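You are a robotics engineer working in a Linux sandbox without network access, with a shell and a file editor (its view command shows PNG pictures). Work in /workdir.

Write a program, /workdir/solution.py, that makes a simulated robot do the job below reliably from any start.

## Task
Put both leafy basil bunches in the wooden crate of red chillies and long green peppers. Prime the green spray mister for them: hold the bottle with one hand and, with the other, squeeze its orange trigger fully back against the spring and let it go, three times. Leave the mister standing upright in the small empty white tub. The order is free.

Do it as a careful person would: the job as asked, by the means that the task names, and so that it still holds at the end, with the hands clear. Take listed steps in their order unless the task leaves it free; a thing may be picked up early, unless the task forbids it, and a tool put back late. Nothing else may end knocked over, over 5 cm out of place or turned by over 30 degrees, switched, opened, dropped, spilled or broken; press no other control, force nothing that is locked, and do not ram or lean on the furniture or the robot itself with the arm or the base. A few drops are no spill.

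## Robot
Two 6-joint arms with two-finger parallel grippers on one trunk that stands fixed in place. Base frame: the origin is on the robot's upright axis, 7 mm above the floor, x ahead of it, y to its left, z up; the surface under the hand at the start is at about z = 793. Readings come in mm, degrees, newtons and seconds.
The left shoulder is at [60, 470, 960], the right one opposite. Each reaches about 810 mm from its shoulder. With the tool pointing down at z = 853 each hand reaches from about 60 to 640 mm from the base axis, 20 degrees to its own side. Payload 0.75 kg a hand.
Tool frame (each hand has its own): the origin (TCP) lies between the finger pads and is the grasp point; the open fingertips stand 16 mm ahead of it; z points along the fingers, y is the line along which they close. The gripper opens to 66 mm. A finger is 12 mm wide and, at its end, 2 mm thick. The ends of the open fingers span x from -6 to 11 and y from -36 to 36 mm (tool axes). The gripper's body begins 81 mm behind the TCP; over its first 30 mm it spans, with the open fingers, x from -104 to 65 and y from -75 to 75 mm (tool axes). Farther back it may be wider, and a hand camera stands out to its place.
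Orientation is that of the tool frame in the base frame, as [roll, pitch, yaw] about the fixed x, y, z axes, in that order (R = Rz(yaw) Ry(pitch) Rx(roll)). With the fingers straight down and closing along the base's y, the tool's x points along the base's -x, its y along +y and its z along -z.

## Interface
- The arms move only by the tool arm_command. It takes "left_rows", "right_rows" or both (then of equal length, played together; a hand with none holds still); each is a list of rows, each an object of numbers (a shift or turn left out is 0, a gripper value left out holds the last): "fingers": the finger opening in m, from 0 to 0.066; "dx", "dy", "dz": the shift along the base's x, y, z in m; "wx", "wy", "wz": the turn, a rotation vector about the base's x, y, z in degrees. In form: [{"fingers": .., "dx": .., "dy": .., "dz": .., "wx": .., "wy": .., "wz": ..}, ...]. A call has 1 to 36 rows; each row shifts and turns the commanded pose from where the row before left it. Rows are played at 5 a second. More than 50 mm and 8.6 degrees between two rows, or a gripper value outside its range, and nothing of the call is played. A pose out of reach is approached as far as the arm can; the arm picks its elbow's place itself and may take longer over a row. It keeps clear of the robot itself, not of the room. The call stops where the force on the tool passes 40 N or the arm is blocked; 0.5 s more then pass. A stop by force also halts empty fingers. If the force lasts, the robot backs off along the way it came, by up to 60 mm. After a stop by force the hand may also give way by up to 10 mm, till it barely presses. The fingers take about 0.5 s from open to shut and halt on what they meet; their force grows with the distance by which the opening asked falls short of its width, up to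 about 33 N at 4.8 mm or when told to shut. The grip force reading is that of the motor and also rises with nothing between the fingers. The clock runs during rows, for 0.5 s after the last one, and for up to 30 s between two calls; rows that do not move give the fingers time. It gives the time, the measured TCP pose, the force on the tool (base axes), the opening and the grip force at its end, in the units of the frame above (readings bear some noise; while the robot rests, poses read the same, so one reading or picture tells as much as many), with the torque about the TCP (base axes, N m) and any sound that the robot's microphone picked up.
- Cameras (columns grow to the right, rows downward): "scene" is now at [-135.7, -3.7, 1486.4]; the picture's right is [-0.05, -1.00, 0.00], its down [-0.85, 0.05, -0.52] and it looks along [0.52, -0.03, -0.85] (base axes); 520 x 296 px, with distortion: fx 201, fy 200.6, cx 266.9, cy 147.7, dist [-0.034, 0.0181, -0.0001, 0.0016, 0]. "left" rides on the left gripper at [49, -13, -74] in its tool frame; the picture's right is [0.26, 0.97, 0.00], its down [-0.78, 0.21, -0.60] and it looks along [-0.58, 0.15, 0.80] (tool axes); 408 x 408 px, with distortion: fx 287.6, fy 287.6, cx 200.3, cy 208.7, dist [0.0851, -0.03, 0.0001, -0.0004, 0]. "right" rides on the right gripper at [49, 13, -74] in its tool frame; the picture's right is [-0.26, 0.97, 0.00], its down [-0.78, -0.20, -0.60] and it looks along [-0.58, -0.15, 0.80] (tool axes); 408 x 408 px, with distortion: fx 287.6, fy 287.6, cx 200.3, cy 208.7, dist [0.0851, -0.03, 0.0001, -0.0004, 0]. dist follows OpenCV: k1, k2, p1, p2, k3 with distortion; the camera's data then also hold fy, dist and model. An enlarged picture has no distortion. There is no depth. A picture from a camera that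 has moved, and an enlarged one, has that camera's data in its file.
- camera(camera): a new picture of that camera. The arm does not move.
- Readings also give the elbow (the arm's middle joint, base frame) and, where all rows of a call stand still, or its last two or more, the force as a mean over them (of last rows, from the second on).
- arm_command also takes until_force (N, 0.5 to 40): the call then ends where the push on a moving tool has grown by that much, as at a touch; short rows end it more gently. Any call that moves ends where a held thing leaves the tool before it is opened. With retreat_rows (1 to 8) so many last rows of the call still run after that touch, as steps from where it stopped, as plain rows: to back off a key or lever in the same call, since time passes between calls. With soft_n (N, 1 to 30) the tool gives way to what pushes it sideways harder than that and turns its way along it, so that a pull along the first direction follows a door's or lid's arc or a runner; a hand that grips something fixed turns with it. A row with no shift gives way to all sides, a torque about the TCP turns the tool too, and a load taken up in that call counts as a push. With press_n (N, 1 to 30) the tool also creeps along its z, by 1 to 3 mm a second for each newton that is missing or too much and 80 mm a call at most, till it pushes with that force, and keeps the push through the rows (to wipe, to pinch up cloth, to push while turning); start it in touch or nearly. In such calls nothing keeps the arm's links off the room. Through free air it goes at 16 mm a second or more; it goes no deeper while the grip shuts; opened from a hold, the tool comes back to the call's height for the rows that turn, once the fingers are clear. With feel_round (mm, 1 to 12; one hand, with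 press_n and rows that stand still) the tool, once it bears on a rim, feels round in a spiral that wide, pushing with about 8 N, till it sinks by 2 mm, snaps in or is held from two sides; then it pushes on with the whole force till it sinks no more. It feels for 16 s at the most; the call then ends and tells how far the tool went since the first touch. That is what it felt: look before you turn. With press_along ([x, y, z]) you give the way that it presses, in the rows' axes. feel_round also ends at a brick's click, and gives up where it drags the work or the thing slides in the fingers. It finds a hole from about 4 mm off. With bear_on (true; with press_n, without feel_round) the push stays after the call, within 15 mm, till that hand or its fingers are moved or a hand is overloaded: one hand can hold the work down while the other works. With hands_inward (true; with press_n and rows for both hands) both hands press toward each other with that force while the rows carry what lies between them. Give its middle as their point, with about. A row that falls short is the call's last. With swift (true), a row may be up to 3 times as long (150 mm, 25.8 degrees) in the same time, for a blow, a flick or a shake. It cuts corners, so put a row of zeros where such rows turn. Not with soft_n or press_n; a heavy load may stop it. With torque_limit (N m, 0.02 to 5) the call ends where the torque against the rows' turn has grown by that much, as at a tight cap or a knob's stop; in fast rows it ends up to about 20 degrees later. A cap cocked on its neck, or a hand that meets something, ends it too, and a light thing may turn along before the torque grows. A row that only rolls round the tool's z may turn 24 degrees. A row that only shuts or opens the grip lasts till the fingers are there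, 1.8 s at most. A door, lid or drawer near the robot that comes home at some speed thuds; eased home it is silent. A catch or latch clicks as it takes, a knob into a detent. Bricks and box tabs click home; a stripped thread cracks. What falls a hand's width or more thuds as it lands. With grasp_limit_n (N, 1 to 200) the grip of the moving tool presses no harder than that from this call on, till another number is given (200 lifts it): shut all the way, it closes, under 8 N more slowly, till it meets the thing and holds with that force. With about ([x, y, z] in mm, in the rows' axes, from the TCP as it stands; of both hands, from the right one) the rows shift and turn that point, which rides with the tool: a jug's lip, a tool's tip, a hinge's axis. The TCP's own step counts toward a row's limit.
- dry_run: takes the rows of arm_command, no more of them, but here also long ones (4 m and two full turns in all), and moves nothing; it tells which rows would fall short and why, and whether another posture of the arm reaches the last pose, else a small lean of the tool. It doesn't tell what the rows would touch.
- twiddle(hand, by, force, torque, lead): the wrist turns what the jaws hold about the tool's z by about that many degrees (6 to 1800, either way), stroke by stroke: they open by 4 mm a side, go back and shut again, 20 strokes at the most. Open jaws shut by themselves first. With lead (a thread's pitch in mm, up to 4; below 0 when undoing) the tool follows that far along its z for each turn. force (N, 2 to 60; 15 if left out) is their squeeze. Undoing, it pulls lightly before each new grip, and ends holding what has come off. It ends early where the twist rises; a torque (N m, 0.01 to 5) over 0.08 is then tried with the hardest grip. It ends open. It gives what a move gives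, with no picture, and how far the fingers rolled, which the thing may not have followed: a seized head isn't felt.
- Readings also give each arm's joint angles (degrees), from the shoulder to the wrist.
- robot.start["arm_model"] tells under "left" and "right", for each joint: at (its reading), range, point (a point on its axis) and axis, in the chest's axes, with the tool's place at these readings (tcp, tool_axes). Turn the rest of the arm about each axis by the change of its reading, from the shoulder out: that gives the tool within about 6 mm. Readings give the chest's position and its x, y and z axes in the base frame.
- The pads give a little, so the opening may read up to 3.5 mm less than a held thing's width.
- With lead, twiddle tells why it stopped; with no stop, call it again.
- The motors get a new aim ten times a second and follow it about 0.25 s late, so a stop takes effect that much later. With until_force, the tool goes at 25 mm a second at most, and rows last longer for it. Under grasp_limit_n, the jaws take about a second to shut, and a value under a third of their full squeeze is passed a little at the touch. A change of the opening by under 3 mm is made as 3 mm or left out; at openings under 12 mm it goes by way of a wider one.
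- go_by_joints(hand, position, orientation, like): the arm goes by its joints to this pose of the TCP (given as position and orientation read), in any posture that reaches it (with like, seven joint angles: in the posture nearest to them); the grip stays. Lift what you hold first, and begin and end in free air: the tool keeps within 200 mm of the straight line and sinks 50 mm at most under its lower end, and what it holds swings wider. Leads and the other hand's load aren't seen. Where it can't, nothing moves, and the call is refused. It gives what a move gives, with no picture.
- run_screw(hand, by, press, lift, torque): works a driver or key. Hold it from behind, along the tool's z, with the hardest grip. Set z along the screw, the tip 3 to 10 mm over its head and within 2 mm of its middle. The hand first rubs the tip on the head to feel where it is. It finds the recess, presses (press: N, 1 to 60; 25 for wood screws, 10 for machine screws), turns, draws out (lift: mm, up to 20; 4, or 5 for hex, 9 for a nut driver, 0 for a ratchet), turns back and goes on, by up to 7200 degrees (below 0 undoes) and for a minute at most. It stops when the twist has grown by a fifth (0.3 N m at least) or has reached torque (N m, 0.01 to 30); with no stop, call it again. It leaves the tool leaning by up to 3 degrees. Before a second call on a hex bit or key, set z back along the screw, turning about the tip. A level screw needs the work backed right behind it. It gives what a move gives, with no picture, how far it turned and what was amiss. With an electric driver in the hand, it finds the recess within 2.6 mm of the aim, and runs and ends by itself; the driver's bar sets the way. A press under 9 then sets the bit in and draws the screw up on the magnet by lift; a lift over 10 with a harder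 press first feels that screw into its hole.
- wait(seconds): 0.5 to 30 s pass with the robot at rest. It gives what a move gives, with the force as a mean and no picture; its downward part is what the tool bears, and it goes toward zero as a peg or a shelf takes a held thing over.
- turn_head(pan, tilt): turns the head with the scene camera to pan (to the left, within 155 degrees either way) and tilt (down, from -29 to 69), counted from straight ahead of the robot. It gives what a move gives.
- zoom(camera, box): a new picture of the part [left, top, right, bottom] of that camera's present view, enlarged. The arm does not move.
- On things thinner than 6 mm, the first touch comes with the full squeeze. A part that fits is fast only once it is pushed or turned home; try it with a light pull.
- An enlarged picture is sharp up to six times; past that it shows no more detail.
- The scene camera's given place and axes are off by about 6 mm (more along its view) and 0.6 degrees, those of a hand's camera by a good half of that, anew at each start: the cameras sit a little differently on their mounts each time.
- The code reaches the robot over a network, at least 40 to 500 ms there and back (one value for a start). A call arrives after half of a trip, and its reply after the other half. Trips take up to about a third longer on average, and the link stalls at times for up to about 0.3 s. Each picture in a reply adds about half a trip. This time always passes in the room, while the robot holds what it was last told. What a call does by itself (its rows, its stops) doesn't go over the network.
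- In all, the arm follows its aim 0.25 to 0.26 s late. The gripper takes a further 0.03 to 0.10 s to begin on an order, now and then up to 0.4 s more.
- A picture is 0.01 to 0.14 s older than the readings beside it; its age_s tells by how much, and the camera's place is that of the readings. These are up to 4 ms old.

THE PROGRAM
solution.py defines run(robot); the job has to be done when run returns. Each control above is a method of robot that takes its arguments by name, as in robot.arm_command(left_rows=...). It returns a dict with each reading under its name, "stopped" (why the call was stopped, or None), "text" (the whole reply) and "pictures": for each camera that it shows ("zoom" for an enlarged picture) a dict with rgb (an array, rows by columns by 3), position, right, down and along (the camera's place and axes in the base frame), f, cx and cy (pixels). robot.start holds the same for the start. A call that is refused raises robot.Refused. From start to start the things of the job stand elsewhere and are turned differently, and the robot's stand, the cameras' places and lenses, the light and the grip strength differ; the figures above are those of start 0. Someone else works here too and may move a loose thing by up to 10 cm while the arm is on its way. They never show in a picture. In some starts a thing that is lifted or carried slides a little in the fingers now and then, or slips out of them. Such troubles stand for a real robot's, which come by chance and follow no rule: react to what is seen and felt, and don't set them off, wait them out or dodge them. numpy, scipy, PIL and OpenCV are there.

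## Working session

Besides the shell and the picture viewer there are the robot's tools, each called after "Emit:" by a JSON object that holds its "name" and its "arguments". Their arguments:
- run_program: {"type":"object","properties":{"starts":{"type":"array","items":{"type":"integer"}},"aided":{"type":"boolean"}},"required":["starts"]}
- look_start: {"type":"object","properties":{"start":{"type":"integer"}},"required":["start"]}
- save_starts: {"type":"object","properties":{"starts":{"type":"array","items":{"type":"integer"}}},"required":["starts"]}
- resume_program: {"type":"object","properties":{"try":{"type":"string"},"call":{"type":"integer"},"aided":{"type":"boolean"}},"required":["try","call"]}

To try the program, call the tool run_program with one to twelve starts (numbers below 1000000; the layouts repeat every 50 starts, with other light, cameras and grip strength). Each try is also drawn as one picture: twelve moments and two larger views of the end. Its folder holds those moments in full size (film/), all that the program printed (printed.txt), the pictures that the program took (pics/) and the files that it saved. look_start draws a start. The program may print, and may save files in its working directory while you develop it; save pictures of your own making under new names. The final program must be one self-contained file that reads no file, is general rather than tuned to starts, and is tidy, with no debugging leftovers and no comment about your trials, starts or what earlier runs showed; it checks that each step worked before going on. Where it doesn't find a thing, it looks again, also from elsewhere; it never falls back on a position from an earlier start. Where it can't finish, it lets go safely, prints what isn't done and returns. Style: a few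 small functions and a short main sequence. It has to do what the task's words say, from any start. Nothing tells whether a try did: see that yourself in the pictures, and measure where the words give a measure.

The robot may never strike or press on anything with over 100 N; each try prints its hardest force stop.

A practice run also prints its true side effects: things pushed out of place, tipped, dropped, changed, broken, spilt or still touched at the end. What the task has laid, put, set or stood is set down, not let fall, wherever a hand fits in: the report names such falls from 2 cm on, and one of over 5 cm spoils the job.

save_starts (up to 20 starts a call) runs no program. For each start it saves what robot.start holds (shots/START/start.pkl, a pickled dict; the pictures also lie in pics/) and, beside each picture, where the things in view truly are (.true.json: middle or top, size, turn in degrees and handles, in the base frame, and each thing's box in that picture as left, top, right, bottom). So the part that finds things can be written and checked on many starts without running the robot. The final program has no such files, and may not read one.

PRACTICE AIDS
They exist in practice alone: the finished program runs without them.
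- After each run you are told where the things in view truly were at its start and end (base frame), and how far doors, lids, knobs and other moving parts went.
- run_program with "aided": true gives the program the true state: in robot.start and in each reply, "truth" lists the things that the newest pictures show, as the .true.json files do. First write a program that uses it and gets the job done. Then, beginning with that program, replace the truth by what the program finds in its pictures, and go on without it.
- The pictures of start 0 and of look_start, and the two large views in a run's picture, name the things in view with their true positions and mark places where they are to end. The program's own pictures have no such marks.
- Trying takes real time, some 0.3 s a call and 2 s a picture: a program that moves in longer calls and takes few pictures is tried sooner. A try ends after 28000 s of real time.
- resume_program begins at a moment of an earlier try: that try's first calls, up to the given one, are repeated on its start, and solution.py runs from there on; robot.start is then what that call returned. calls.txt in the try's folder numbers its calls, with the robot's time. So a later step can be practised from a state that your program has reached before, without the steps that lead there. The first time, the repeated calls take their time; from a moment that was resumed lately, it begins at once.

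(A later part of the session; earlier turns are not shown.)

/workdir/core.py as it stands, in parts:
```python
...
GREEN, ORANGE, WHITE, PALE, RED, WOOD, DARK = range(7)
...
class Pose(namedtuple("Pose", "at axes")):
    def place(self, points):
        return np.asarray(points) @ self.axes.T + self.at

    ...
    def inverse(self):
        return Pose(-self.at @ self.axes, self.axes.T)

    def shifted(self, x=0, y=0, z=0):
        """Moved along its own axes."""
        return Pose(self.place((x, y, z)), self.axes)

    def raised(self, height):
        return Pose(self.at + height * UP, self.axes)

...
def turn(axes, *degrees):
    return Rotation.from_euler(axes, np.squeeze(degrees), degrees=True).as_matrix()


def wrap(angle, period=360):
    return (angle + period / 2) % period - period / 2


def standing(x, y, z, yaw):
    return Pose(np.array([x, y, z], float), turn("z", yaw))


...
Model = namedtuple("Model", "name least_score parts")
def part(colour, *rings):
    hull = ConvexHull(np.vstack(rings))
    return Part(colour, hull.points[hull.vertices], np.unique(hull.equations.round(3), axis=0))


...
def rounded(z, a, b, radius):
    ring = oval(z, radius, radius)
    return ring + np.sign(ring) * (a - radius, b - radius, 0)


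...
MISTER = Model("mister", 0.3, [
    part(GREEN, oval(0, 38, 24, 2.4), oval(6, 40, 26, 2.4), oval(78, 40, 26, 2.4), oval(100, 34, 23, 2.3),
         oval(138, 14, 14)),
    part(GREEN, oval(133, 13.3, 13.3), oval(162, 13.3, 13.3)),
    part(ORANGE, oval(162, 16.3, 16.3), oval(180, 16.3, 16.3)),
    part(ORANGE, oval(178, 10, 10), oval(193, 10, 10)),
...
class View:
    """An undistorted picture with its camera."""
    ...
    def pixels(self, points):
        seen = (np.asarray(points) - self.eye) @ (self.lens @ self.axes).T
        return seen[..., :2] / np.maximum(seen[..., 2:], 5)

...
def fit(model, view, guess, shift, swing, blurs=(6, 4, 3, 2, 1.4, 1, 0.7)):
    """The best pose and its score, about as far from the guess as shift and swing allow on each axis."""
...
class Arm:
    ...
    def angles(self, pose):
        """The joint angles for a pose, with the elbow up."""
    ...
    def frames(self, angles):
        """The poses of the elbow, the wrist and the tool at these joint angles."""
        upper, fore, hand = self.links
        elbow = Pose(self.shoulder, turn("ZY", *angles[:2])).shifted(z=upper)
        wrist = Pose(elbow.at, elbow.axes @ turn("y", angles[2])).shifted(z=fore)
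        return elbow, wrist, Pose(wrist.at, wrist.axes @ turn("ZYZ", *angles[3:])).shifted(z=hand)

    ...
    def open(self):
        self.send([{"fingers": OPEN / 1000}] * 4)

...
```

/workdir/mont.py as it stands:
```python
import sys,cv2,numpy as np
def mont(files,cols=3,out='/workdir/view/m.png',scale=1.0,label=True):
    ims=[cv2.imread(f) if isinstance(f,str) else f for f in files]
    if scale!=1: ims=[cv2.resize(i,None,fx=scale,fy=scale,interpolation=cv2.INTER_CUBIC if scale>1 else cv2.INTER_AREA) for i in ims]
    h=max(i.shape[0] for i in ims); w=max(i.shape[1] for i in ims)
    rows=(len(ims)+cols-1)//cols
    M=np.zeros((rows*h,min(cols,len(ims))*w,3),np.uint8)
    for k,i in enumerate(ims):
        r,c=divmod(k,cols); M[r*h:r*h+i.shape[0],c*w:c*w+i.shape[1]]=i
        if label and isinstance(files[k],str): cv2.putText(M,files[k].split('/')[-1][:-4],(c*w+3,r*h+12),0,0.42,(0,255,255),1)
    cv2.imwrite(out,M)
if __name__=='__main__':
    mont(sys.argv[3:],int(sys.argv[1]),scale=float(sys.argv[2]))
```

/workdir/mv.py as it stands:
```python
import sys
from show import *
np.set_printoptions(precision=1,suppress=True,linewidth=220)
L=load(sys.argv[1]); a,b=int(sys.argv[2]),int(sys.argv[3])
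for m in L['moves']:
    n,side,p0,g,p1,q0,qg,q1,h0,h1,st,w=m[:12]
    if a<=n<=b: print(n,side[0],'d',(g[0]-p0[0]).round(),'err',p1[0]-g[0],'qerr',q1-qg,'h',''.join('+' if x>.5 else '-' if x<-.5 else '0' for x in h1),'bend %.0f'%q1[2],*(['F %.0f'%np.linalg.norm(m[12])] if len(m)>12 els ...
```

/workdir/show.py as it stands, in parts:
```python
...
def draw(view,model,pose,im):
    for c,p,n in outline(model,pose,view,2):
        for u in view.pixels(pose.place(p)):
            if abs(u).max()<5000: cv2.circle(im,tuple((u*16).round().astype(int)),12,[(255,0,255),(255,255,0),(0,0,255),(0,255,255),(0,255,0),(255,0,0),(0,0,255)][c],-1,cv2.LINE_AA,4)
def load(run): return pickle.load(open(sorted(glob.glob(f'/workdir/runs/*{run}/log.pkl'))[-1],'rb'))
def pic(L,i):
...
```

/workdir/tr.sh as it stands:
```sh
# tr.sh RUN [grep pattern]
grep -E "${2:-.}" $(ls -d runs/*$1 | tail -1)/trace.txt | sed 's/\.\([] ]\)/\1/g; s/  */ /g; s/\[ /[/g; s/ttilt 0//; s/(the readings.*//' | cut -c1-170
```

View /workdir/runs/011_start26/film.png

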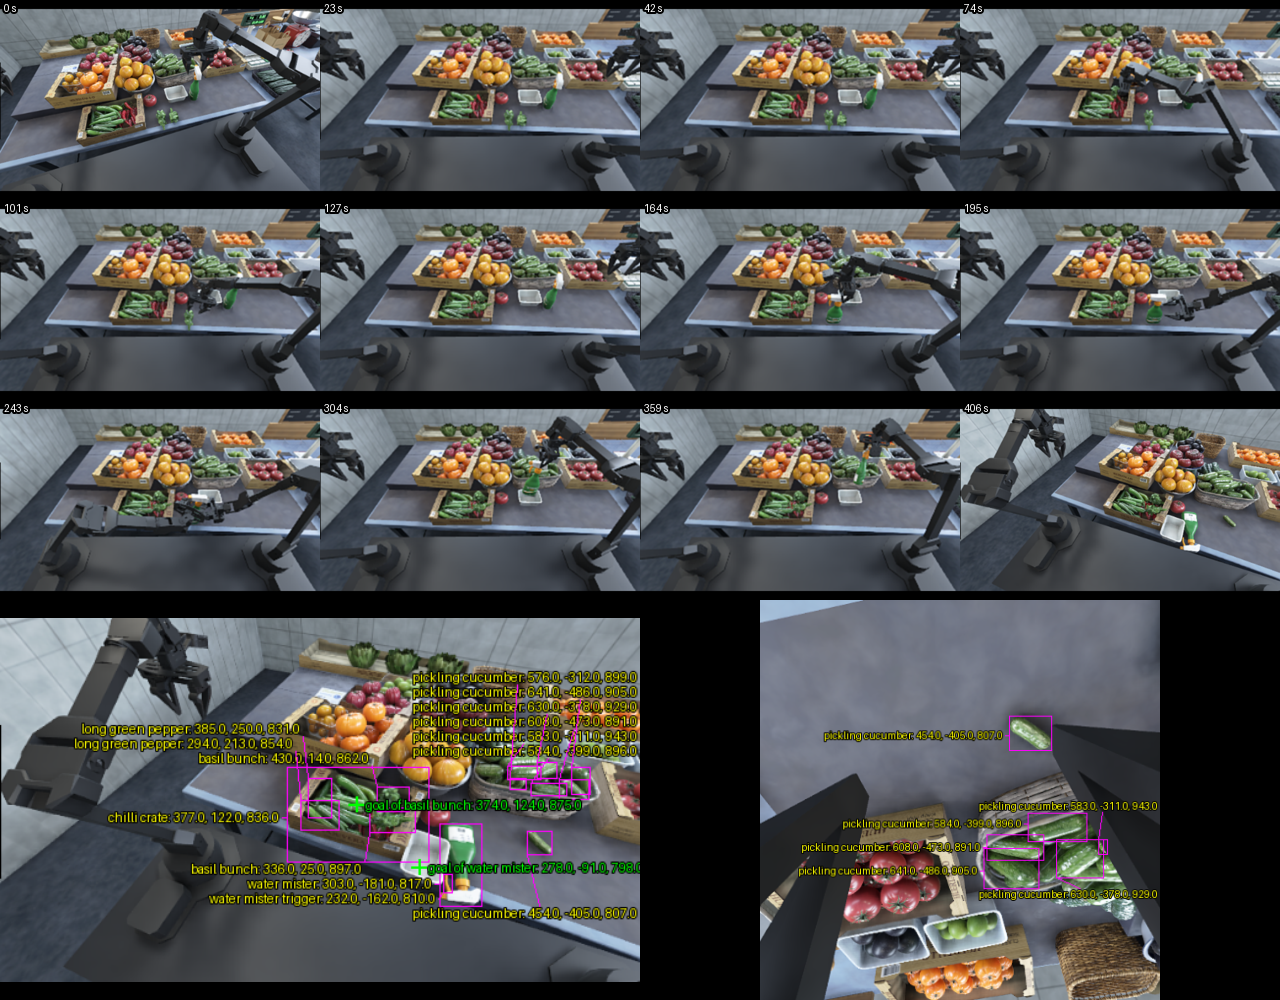

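```bash
cd /workdir && cat > dq.py <<'E'
import sys
from show import *
np.set_printoptions(precision=1,suppress=True,linewidth=220)
class R: start=pickle.load(open('shots/3/start.pkl','rb'))
A={h:Arm(R,h) for h in('left','right')}
def cam(v): return Pose(v.eye,v.axes.T)
MT={h:cam(View(R.start['pictures'][h])).inverse()@A[h].pose for h in A}
for run in sys.argv[1:]:
    L=load(run); print(run)
    for f in L['fits']:
        n,c,p,T=L['views'][f[0]]
        if f[1]!='mister' or f[3]<.4: continue
        t=T['water mister']; Rm=turn('z',t['yaw']+180); tr=Pose(np.array([*t['centre'][:2],t['foot_top_z'][0]])-10*Rm[:,0],Rm)
        if c=='scene' or t['tilt']>0: continue
        read=cam(View(p))@MT[c]; true=tr@Pose(*f[2]).inverse()@read; a=A[c]
        d=wrap(a.angles(true)-a.angles(read)); w=true.place((0,0,-200))-read.place((0,0,-200))
        d2=wrap(a.angles(Pose(read.place((0,0,-200)),true.axes).shifted(z=200))-a.angles(read))
        print(' v%d'%f[0],c[0],a.angles(read).round().astype(int),'dwrist',d2[3:],'w',w.round().astype(int),'tcp',(true.at-read.at).round().astype(int))
E
python3 dq.py 010_start11 011_start23 011_start26 | sed 's/  */ /g'; python3 mv.py 011_start23 0 200 | awk '$NF>24' | sed 's/\.\([] ]\)/\1/g; s/  */ /g; s/qerr.*] h/h/'; python3 show.py 011_start23 32 33 34 35
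```

```text
010_start11
 v4 r [ 42 30 39 0 111 0] dwrist [ 0.4 0.3 -3.8] w [ 2 -2 -2] tcp [ 1 -2 -2]
 v15 r [ 42 35 30 0 100 113] dwrist [-0.1 0.9 -4.2] w [1 3 1] tcp [-1 1 0]
 v16 r [ 41 40 38 1 102 114] dwrist [ 0.4 0.7 -3.9] w [ 2 0 -2] tcp [-1 -1 -2]
 v21 r [ 14 16 104 80 71 63] dwrist [ 1.6 0.7 -3.5] w [ 2 -5 -7] tcp [ 2 -4 -1]
 v22 r [ 22 30 108 90 64 48] dwrist [ 2.9 0.6 -3.7] w [-5 -8 -7] tcp [ 0 -5 1]
 v23 l [-76 15 100 88 35 77] dwrist [-2. 0.1 -1.6] w [ 2 8 -3] tcp [ 1 9 -7]
 v24 l [-73 30 92 105 35 62] dwrist [-2.4 0.2 -1.3] w [ 3 7 -2] tcp [ 4 11 -6]
 v25 l [-71 35 86 105 33 64] dwrist [-2.9 0.8 -1.2] w [ 2 5 -2] tcp [ 4 10 -5]
 v28 r [21 15 90 64 69 84] dwrist [ 1.6 0.5 -3.7] w [ 3 -7 -4] tcp [ 1 -4 1]
 v29 r [26 20 93 65 62 82] dwrist [ 1.4 0.7 -3.8] w [ 3 -5 -3] tcp [ 2 -3 1]
011_start23
 v4 r [ 32 20 54 0 106 0] dwrist [ 1.3 4.8 -0.1] w [26 7 -1] tcp [10 2 0]
 v19 r [ 33 33 34 -2 107 66] dwrist [ 1. 1.3 -0.5] w [ 8 -3 -2] tcp [ 2 -3 -2]
 v20 r [31 33 50 -1 96 66] dwrist [ 1. 1.4 -0.7] w [ 7 -4 -2] tcp [ 1 -3 -2]
 v25 r [ 7 18 102 78 75 62] dwrist [1.6 1.1 0. ] w [ 3 -4 -7] tcp [ 2 -2 -1]
 v26 r [ 15 34 104 87 66 45] dwrist [0.6 1.1 0.2] w [ 6 -1 1] tcp [4 0 5]
 v27 l [-72 22 92 89 30 79] dwrist [ 1.8 1.2 -2.5] w [ 3 0 -1] tcp [6 2 2]
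 v28 l [-68 36 86 107 26 62] dwrist [ 2. 3.3 -3. ] w [-6 -4 -2] tcp [2 1 6]
 v29 l [-65 42 78 103 22 67] dwrist [ 2.3 2.8 -3.4] w [-3 -4 0] tcp [4 0 6]
 v32 r [ 15 16 89 62 72 -99] dwrist [ 6.8 1.9 -2. ] w [ 6 -29 -32] tcp [ 2 -18 -11]
 v33 r [ 24 24 85 58 62 -94] dwrist [ 3.4 1.6 -1.4] w [ 8 -10 -9] tcp [ 3 -4 0]
011_start26
 v4 r [ 10 0 77 0 102 0] dwrist [ 4.3 -1. 1.8] w [ -2 -10 -4] tcp [-2 5 -3]
 v19 r [ 11 15 60 -1 105 24] dwrist [ 4.3 -1. 1.6] w [ -2 -13 -4] tcp [-1 2 -4]
 v20 r [12 11 79 -5 91 26] dwrist [ 4.6 -1.1 1.3] w [ -2 -14 -4] tcp [-1 2 -5]
 v25 r [ -4 -3 126 73 82 59] dwrist [ 5.7 -1.9 0.3] w [ -5 -10 -6] tcp [11 -7 7]
 v26 r [ 11 16 135 86 67 32] dwrist [ 2.9 -2.1 0.2] w [ 5 -6 14] tcp [17 -7 13]
 v32 r [ 53 19 53 -2 108 142] dwrist [ 4.2 -0.8 0.9] w [ 4 -9 -1] tcp [-5 2 -1]
 v33 r [ 54 17 72 -4 92 144] dwrist [ 4. -0.9 1. ] w [ 3 -9 -3] tcp [-7 1 -3]
 v40 r [ 40 40 28 -24 114 -51] dwrist [ 4.4 -1.3 1.7] w [ -1 -18 9] tcp [-4 -4 4]
 v41 r [ 40 44 39 -28 118 -54] dwrist [ 5. -1. 1.2] w [ 3 -16 0] tcp [-3 -4 -7]
14 l d [ 67 -475 -22] err [-3.5 -1.8 -4.5] h -+--+- bend 36 F 27
15 l d [ 3 2 -174] err [-3.1 0.1 -0.3] h ++--++ bend 36 F 26
17 l d [ 41 -6 -60] err [-0.6 1.3 -0.6] h ++-+-+ bend 34 F 27
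21 l d [ -1 5 -16] err [-1.7 1.4 -1.1] h ++--++ bend 27 F 30
22 l d [ 2 3 -15] err [-0 1.7 -1 ] h ++-+++ bend 23 F 33
23 l d [ -0 3 -15] err [-0.8 0.9 -0.3] h ++-+++ bend 18 F 32
25 l d [ 0 0 97] err [ 3 -4.8 -1.9] h +-+--- bend 27 F 25
26 l d [104 190 2] err [ 3.5 -1 5.6] h +-+--- bend 50 F 26
27 l d [-3 1 -6] err [-0.3 0.1 0 ] h +-+--+ bend 53 F 26
34 r d [ 98 422 -25] err [-2.8 5.4 -9.2] h ++-+++ bend 33 F 26
35 r d [ 3 -5 -167] err [-0.9 -0.7 -0.8] h -+-++- bend 37 F 27
39 r d [ 35 -8 -14] err [ 0 -0.7 -2.3] h -+-+-+ bend 32 F 29
41 r d [-1 -1 -2] err [-1.3 -1.7 -5.9] h --++-- bend 32 F 34
43 r d [ -4 -2 -16] err [-0.2 -0.7 -0.8] h +-+--- bend 36 F 35
56 l d [ 180 -503 -21] err [ -7.4 -10.4 -14.5] h -+---+ bend 27 F 30
57 l d [ 7 10 -160] err [-3.8 2.2 -0.8] h ++--++ bend 35 F 28
61 l d [-31 -1 -15] err [ 0.8 1 -2.5] h -+--+- bend 32 F 25
63 l d [-0 0 -5] err [-0.9 1.4 -9 ] h 0-+--+ bend 34 F 34
65 l d [ 2 1 -16] err [-0.9 -0.9 3 ] h ++--++ bend 30 F 30
67 l d [ 2 2 -16] err [-0.1 0.3 0.5] h ++--++ bend 23 F 33
68 l d [ 2 1 -17] err [ 0.3 -0.6 -0.1] h ++--++ bend 17 F 32
79 r d [179 291 -24] err [-2.5 7.3 -9 ] h ++-+++ bend 34 F 25
83 r d [ 0 -0 -19] err [ 0.2 -0.4 -1.1] h --++-- bend 53 F 25
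90 r d [ 6 1 24] err [-1.5 0.8 -2.2] h -+-++- bend 53 F 27
92 r d [-51 128 7] err [ 0.4 0.6 -3 ] h ++--+- bend 32 F 33
93 r d [-0 -1 3] err [ 0.5 -0.2 -8.4] h +-+--- bend 34 F 37
97 r d [ 0 0 -15] err [0.1 0.4 1.6] h +-+0-- bend 38 F 35
98 r d [-0 -0 -5] err [-0.6 0.8 2.3] h +-+0-- bend 39 F 35
99 r d [ 1 -1 -5] err [-0.8 0.4 1.1] h +-+0-- bend 41 F 35
100 r d [ 1 -0 -4] err [-1.1 0.4 1.7] h +-+0-- bend 41 F 33
101 r d [ 1 -0 -5] err [-1.6 -0.3 1.7] h +-+0-- bend 42 F 35
102 r d [ 2 0 -5] err [-1.1 0.1 3.1] h +-+0-- bend 43 F 32
103 r d [ 1 -0 -6] err [-1.4 -0.2 2.4] h +-+0-- bend 43 F 33
104 r d [ 1 0 -5] err [-1.4 -0.2 3.8] h +-+0-- bend 44 F 31
105 r d [ 1 0 -7] err [-1.7 -0.5 6.8] h +-+0-- bend 45 F 30
109 r d [-1 -1 15] err [ 0.6 0.2 -0.9] h 0+-++- bend 33 F 28
146 l d [1 0 0] err [ 2.3 3.8 -2.2] h +-++-- bend 57 F 25
186 r d [143 48 1] err [-7.6 7.2 3.7] h ++--++ bend 47 F 29
187 r d [ 8 -7 -4] err [-1.4 0.6 -0.7] h -+--++ bend 45 F 29
190 r d [-13 -0 7] err [ 0.7 -0 -1.1] h +-+-++ bend 46 F 28
191 r d [-14 -0 8] err [0 0.5 1.5] h +-+-++ bend 48 F 26
192 r d [-13 -1 6] err [-0.7 -0.9 1.5] h +-+-++ bend 51 F 25
193 r d [-12 1 6] err [0.5 0.8 0 ] h +-+-++ bend 52 F 25
```

View /workdir/view/m.png

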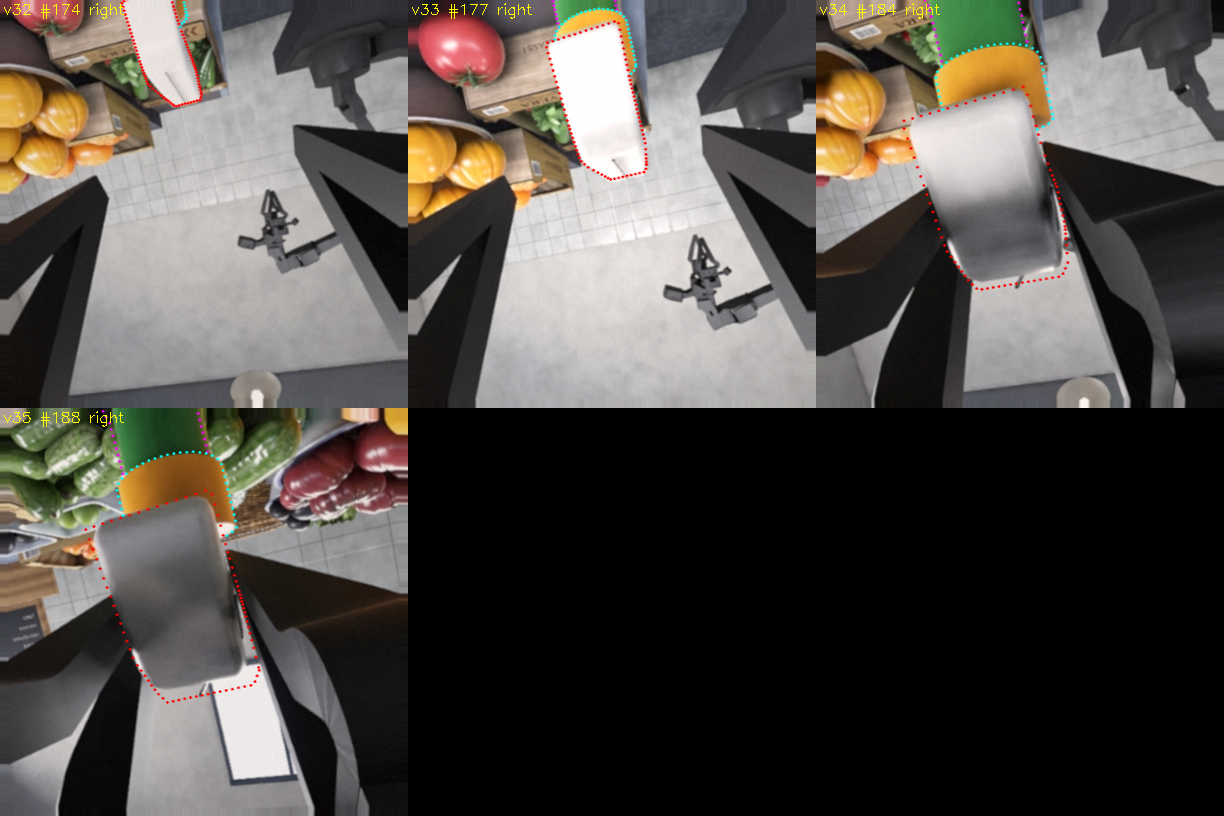

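```bash
cd /workdir && cat > tq.py <<'E'
import sys
from show import *
np.set_printoptions(precision=2,suppress=True,linewidth=220)
class R: start=pickle.load(open('shots/3/start.pkl','rb'))
A={h:Arm(R,h) for h in('left','right')}
def J(a,q):
    p=a.frames(q)[2]; o=[]
    for d in np.eye(6)*.01:
        r=a.frames(q+d)[2]; o.append(np.r_[(r.at-p.at)/1000,Rotation.from_matrix(r.axes@p.axes.T).as_rotvec()]/np.radians(.01))
    return np.array(o)
for run in sys.argv[1:]:
    L=load(run)
    for h in A:
        M=[m for m in L['moves'] if m[1]==h]; a=A[h]
        if len(M)<10: continue
        T=np.array([J(a,m[7])@np.r_[m[12],m[13]] for m in M]); D=np.array([m[7]-m[5] for m in M]); ld=np.array([18<m[11]<30 for m in M])
        print(run,h,'maxF',max(np.linalg.norm(m[12]) for m in M).round())
        for j in (0,1,2,4):
            print('  j',j,*['%s %.2f±%.2f'%(nm,T[k,j].mean(),T[k,j].std()) for nm,k in(('+',(D[:,j]>.2)&~ld),('-',(D[:,j]<-.2)&~ld),('L+',(D[:,j]>.2)&ld),('L-',(D[:,j]<-.2)&ld)) if k.any()])
E
python3 tq.py 011_start23 011_start26
```

```text
011_start23 left maxF 34.0
  j 0 + -0.54±1.31 - 1.25±1.38
  j 1 + 0.39±2.65 - 1.62±1.99
  j 2 + -2.02±3.27 - 3.56±2.60
  j 4 + 2.05±2.67 - -0.59±3.21
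011_start23 right maxF 37.0
  j 0 + 0.86±1.46 - -0.23±0.91 L+ -1.97±1.90 L- -0.47±0.48
  j 1 + -0.33±1.88 - 1.41±1.73 L+ 4.26±0.92 L- 2.98±2.93
  j 2 + -1.72±3.11 - 3.63±1.60 L+ -5.31±2.45 L- 6.19±1.99
  j 4 + -1.05±2.90 - 0.53±2.83 L+ 2.28±3.05 L- -4.90±3.24
011_start26 left maxF 29.0
  j 0 + -1.33±2.62 - 1.86±2.51
  j 1 + -0.91±0.85 - 2.57±1.38
  j 2 + -1.38±2.22 - 3.17±0.48
  j 4 + 1.35±2.63 - -0.49±2.85
011_start26 right maxF 38.0
  j 0 + -0.15±0.91 - 0.40±1.11 L+ 0.12±0.01 L- 0.23±0.95
  j 1 + -0.72±2.11 - 1.24±1.87 L+ 2.86±1.81 L- 2.25±3.39
  j 2 + -2.42±2.78 - 3.84±1.76 L+ -1.61±3.43 L- 5.99±1.77
  j 4 + 0.68±2.46 - -0.66±2.43 L+ 1.74±2.02 L- -0.83±2.31
```

```bash
cd /workdir && cat > tq2.py <<'E'
import sys
runs=sys.argv[1:]; sys.argv=sys.argv[:1]
from tq import *
for run in runs:
    L=load(run)
    for h in A:
        M=[m for m in L['moves'] if m[1]==h and m[11]>60 and (abs(m[7]-m[5])[[1,2]]>.2).all()]; a=A[h]
        if len(M)<10: continue
        F=np.array([m[12] for m in M]); H=np.array([m[9] for m in M]); Js=np.array([J(a,m[7]) for m in M]); T=np.array([m[13] for m in M])
        print(run,h,len(M),'rms',F.std().round(1),'T rms',T.std().round(2))
        for nm,w,lam in(('pos',0,1e-6),('full',1,1e-6),('full',1,.003),('full',1,.01),('w.1',.1,1e-3),('w.3',.3,1e-3)):
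            W=np.r_[1,1,1,w,w,w]; P=np.array([np.linalg.solve((j*W).T@(j*W)+lam*np.eye(6),(j*W).T)[:3] for j in Js])
            X=np.concatenate([P*H[:,None,:],P[:,:,1:3]],2).reshape(-1,8); c=np.linalg.lstsq(X,F.ravel(),rcond=None)[0]
            print('  ',nm,lam,c,(X@c-F.ravel()).std().round(2))
E
python3 tq2.py 011_start23 011_start26
```

```text
011_start23 left 48 rms 12.4 T rms 0.2
   pos 1e-06 [-1.03e+00 -1.21e+00 -4.57e+00 -1.52e+00  1.50e+00 -6.76e+10  8.46e-01  9.69e-01] 5.67
   full 1e-06 [-0.39 -2.89 -1.06 -0.27  0.21 -0.01  0.82 -0.14] 3.37
   full 0.003 [-0.27 -2.75 -2.22 -0.31 -0.33 -0.04  0.73  0.22] 2.92
   full 0.01 [-0.19 -2.65 -4.04 -0.76 -0.63 -0.11  0.91  0.94] 3.98
   w.1 0.001 [-0.32 -2.5  -2.57 -0.07 -0.34 -0.09  0.81  0.5 ] 3.14
   w.3 0.001 [-0.32 -2.8  -1.65 -0.28 -0.14 -0.04  0.73  0.04] 2.8
011_start23 right 42 rms 10.1 T rms 0.25
   pos 1e-06 [ 8.70e-01 -2.84e+00 -4.79e+00  1.30e+00 -2.27e-01  1.63e+11  1.05e+00  8.75e-01] 4.83
   full 1e-06 [-0.25 -2.52 -1.46 -0.23 -0.25 -0.03  0.78  0.12] 1.65
   full 0.003 [-0.22 -2.91 -2.08 -0.38 -0.33 -0.09  0.92  0.33] 1.7
   full 0.01 [-0.21 -3.37 -3.13 -0.65 -0.31 -0.19  1.1   0.6 ] 2.98
   w.1 0.001 [-0.16 -2.93 -2.27 -0.14 -0.33 -0.18  0.95  0.38] 2.02
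   w.3 0.001 [-0.23 -2.72 -1.76 -0.29 -0.31 -0.06  0.85  0.22] 1.5
011_start26 left 30 rms 12.0 T rms 0.18
   pos 1e-06 [-1.14e+00 -2.46e+00 -3.94e+00 -2.97e-01  1.52e+00 -4.92e+10  1.10e+00  5.82e-01] 3.62
   full 1e-06 [-0.37 -2.72 -1.74  0.02 -0.13  0.02  0.93  0.28] 1.39
   full 0.003 [-0.27 -2.76 -2.5  -0.12 -0.38 -0.06  1.    0.29] 1.44
   full 0.01 [-0.2  -2.91 -3.91 -0.69 -0.55 -0.23  1.13  0.3 ] 2.23
   w.1 0.001 [-0.39 -2.75 -2.51 -0.32 -0.18 -0.18  1.03  0.34] 1.64
   w.3 0.001 [-0.32 -2.71 -2.1  -0.02 -0.28 -0.02  0.96  0.29] 1.32
011_start26 right 61 rms 9.1 T rms 0.19
   pos 1e-06 [ 2.42e-02 -2.38e+00 -4.63e+00 -2.68e-01  3.08e-01 -2.32e+11  5.84e-01  1.32e-01] 4.81
   full 1e-06 [-0.26 -2.34 -1.8  -0.1  -0.28  0.04  0.7   0.08] 1.17
   full 0.003 [-0.25 -2.67 -2.25 -0.2  -0.38 -0.05  0.83  0.22] 1.31
   full 0.01 [-0.25 -3.15 -3.02 -0.39 -0.45 -0.18  0.99  0.33] 2.39
   w.1 0.001 [-0.2  -2.66 -2.39 -0.09 -0.41 -0.11  0.84  0.24] 1.54
   w.3 0.001 [-0.25 -2.5  -2.02 -0.12 -0.35 -0.01  0.76  0.16] 1.04
```

```bash
cd /workdir && sh tr.sh 011_start26 "tub scene v3[0-9]"; python3 - <<'E'
from show import *
a=load('011_start26'); b=load('011_start23'); c=load('010_start11')
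def crop(L,i):
    im=pic(dict(L,fits=[]),i); f=[f for f in L['fits'] if f[0]==i and f[1]=='crate'][0]; u,v=View(L['views'][i][2]).pixels(Pose(*f[2]).place((0,-80,60))).astype(int)
    return cv2.resize(im[v-55:v+55,max(u-70,0):u+70],None,fx=3.7,fy=3.7,interpolation=cv2.INTER_CUBIC)
mont([pic(a,11),pic(a,12),pic(a,39),crop(a,18),crop(b,31),crop(c,14)],3)
E
```

```text
[146 274s] fit tub scene v31 0.29 [452 -290 799] yaw 87 tilt 1 moved [0 2 0] ERR [10 -7 4] 0  
[161 304s] fit tub scene v36 0.27 [451 -288 800] yaw 87 tilt 1 moved [-2 3 1] ERR [9 -5 5] -0  
[183 329s] fit tub scene v39 0.22 [611 -372 798] yaw 168 tilt 0 moved [-1 0 -0] ERR [169 -89 3] 81  
```

View /workdir/view/m.png

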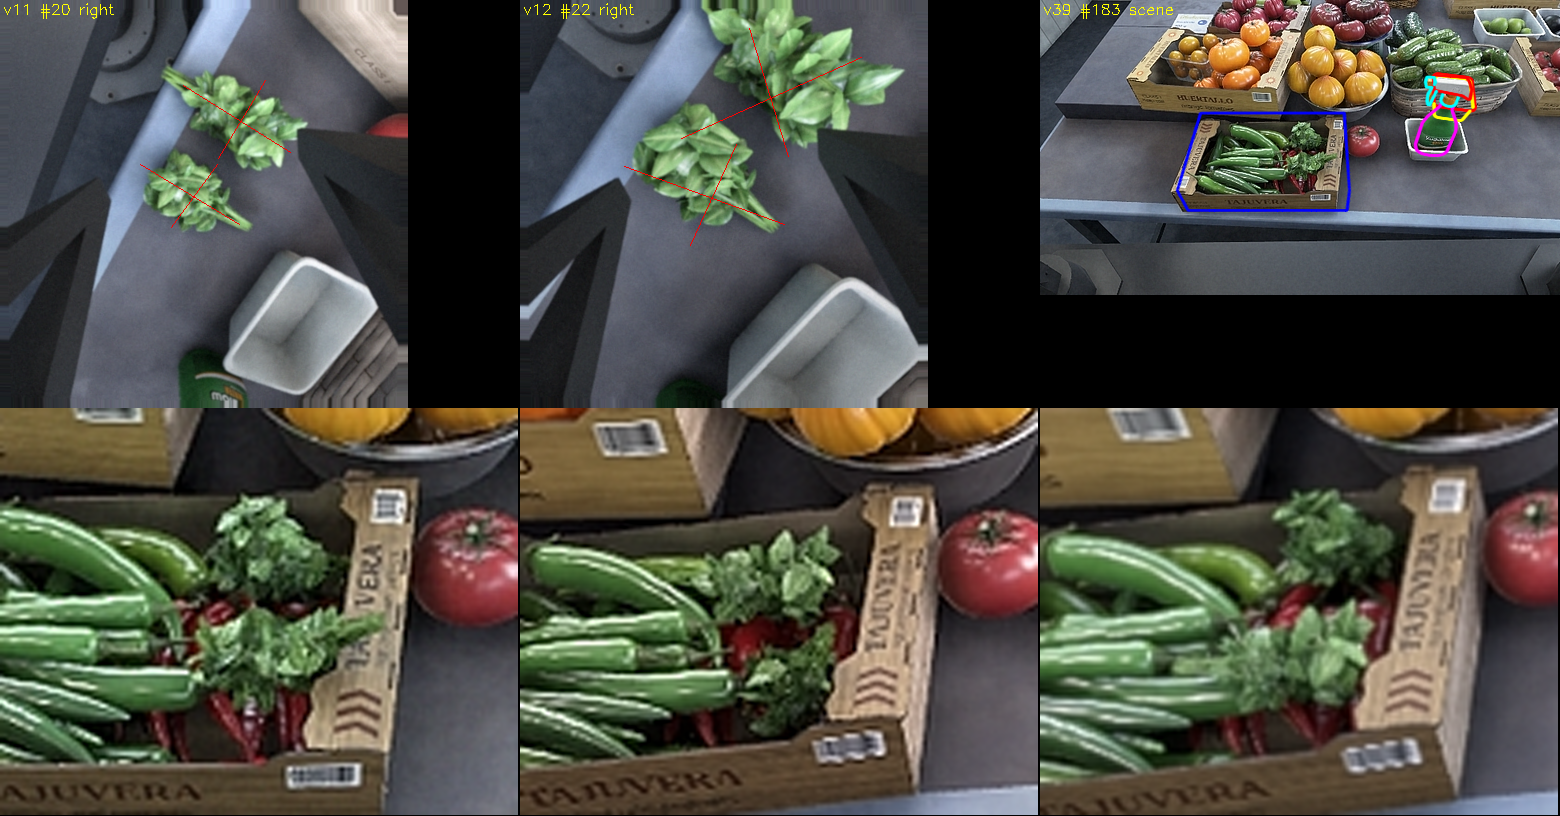

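```bash
cd /workdir && cat > t6.py <<'E'
from show import *
np.set_printoptions(precision=1,suppress=True,linewidth=220)
D=[]
def true_m(T):
    t=T['water mister']; R=turn('z',t['yaw']+180); return Pose(np.array([*t['centre'][:2],t['foot_top_z'][0]])-10*R[:,0],R)
for s in [1,3,7,8,16,17,21,24,29,31,33,36]:
    c,p,T,r=pickle.load(open(f'runs/009_start{s}/log.pkl','rb'))[2]; v=View(p); m=true_m(T)
    q,sc=max((fit(MISTER,v,m.shifted(0,y),(10,10,.5),(.3,.3,4)) for y in(-10,0,10)),key=lambda f:f[1]); t=T['small serving tub top']
    tub=standing(*t['top'][:2],m.at[2],t['yaw']); print(s,q.at-m.at,round(wrap(q.yaw-m.yaw),1),end='; ')
    if s not in(1,3,8): D.append((v,Pose(tub.at+q.at-m.at,tub.axes)))
def tubm(a,b,r,z0,a1,b1,r1,a2,b2): return Model('tub',0,[part(WHITE,rounded(z0,a,b,r),rounded(55,a,b,r)),part(PALE,rounded(0,a1,b1,r1),rounded(52,a2,b2,r))])
P=np.array([67,52,13,51,54,39,12,63,48.])
def ev(P):
    F=[fit(tubm(*P),v,g,(4,4,.5),(.3,.3,3),(3,2,1.4,1,.7)) for v,g in D]; return np.mean([f[1] for f in F]),F
s0,F=ev(P); print('\n',s0,[f[0].at-g.at for f,(v,g) in zip(F,D)])
for st in (2,1,1):
    for k in range(9):
        for d in(-st,st):
            Q=P.copy(); Q[k]+=d; s,G=ev(Q)
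            if s>s0+5e-4: P,s0,F=Q,s,G; break
    print(P,s0)
print(*[f[0].at-g.at for f,(v,g) in zip(F,D)])
ims=[]
for f,(v,g) in zip(F,D):
    im=np.ascontiguousarray(v.rgb[...,::-1]); draw(v,tubm(*P),f[0],im); u,w=v.pixels(g.raised(25).at).astype(int); ims.append(cv2.resize(im[max(w-50,0):w+50,u-60:u+60],None,fx=2.5,fy=2.5))
mont(ims,5)
E
python3 t6.py
```

```text
1 [-2.9 -6.6  0. ] 0.8; 3 [ -4.7 -14.7  -0.1] -0.3; 7 [ 2.1 11.4 -0.1] 0.3; 8 [16.2 -2.6  0.1] -0.1; 16 [-1.4 -6.2  0.1] 0.0; 17 [  9.1 -15.4   0.7] -2.6; 21 [ 0.6 -2.7  0.2] 1.4; 24 [-7.6  4.8 -0.1] -0.3; 29 [12.5  4.9  0.1] -0.6; 31 [ 3.8 -1.5  0.4] -0.5; 33 [-11.1   3.2  -0.3] -0.1; 36 [-1.1 -0.2 -0.1] 1.8; 
 0.26501400309598105 [array([ 1.1, -0.7,  0.2]), array([ 4.7, -0.2,  0.2]), array([0.8, 5. , 0.2]), array([-0.6, -2.5,  0.1]), array([ 3.7, -0.9,  0.2]), array([ 3.8, -0.2,  0.3]), array([1.7, 3.6, 0.1]), array([-5.6,  0.4, -0.1]), array([-1.5,  3.2,  0.1])]
[69. 54. 13. 51. 54. 39. 12. 63. 46.] 0.33712063467995046
[69. 54. 13. 51. 54. 38. 12. 63. 46.] 0.3380509999234532
[69. 54. 13. 51. 55. 38. 12. 63. 46.] 0.339142898258715
[ 0.6 -1.1 -0.1] [ 3.5 -2.   0.1] [-0.4  2.1  0.3] [-0.2  0.2  0.1] [ 3.  -0.6 -0.1] [ 2.9 -0.9  0.2] [1.2 0.1 0.2] [-5.8 -0.1 -0.4] [-2.2  0.2  0.1]
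```

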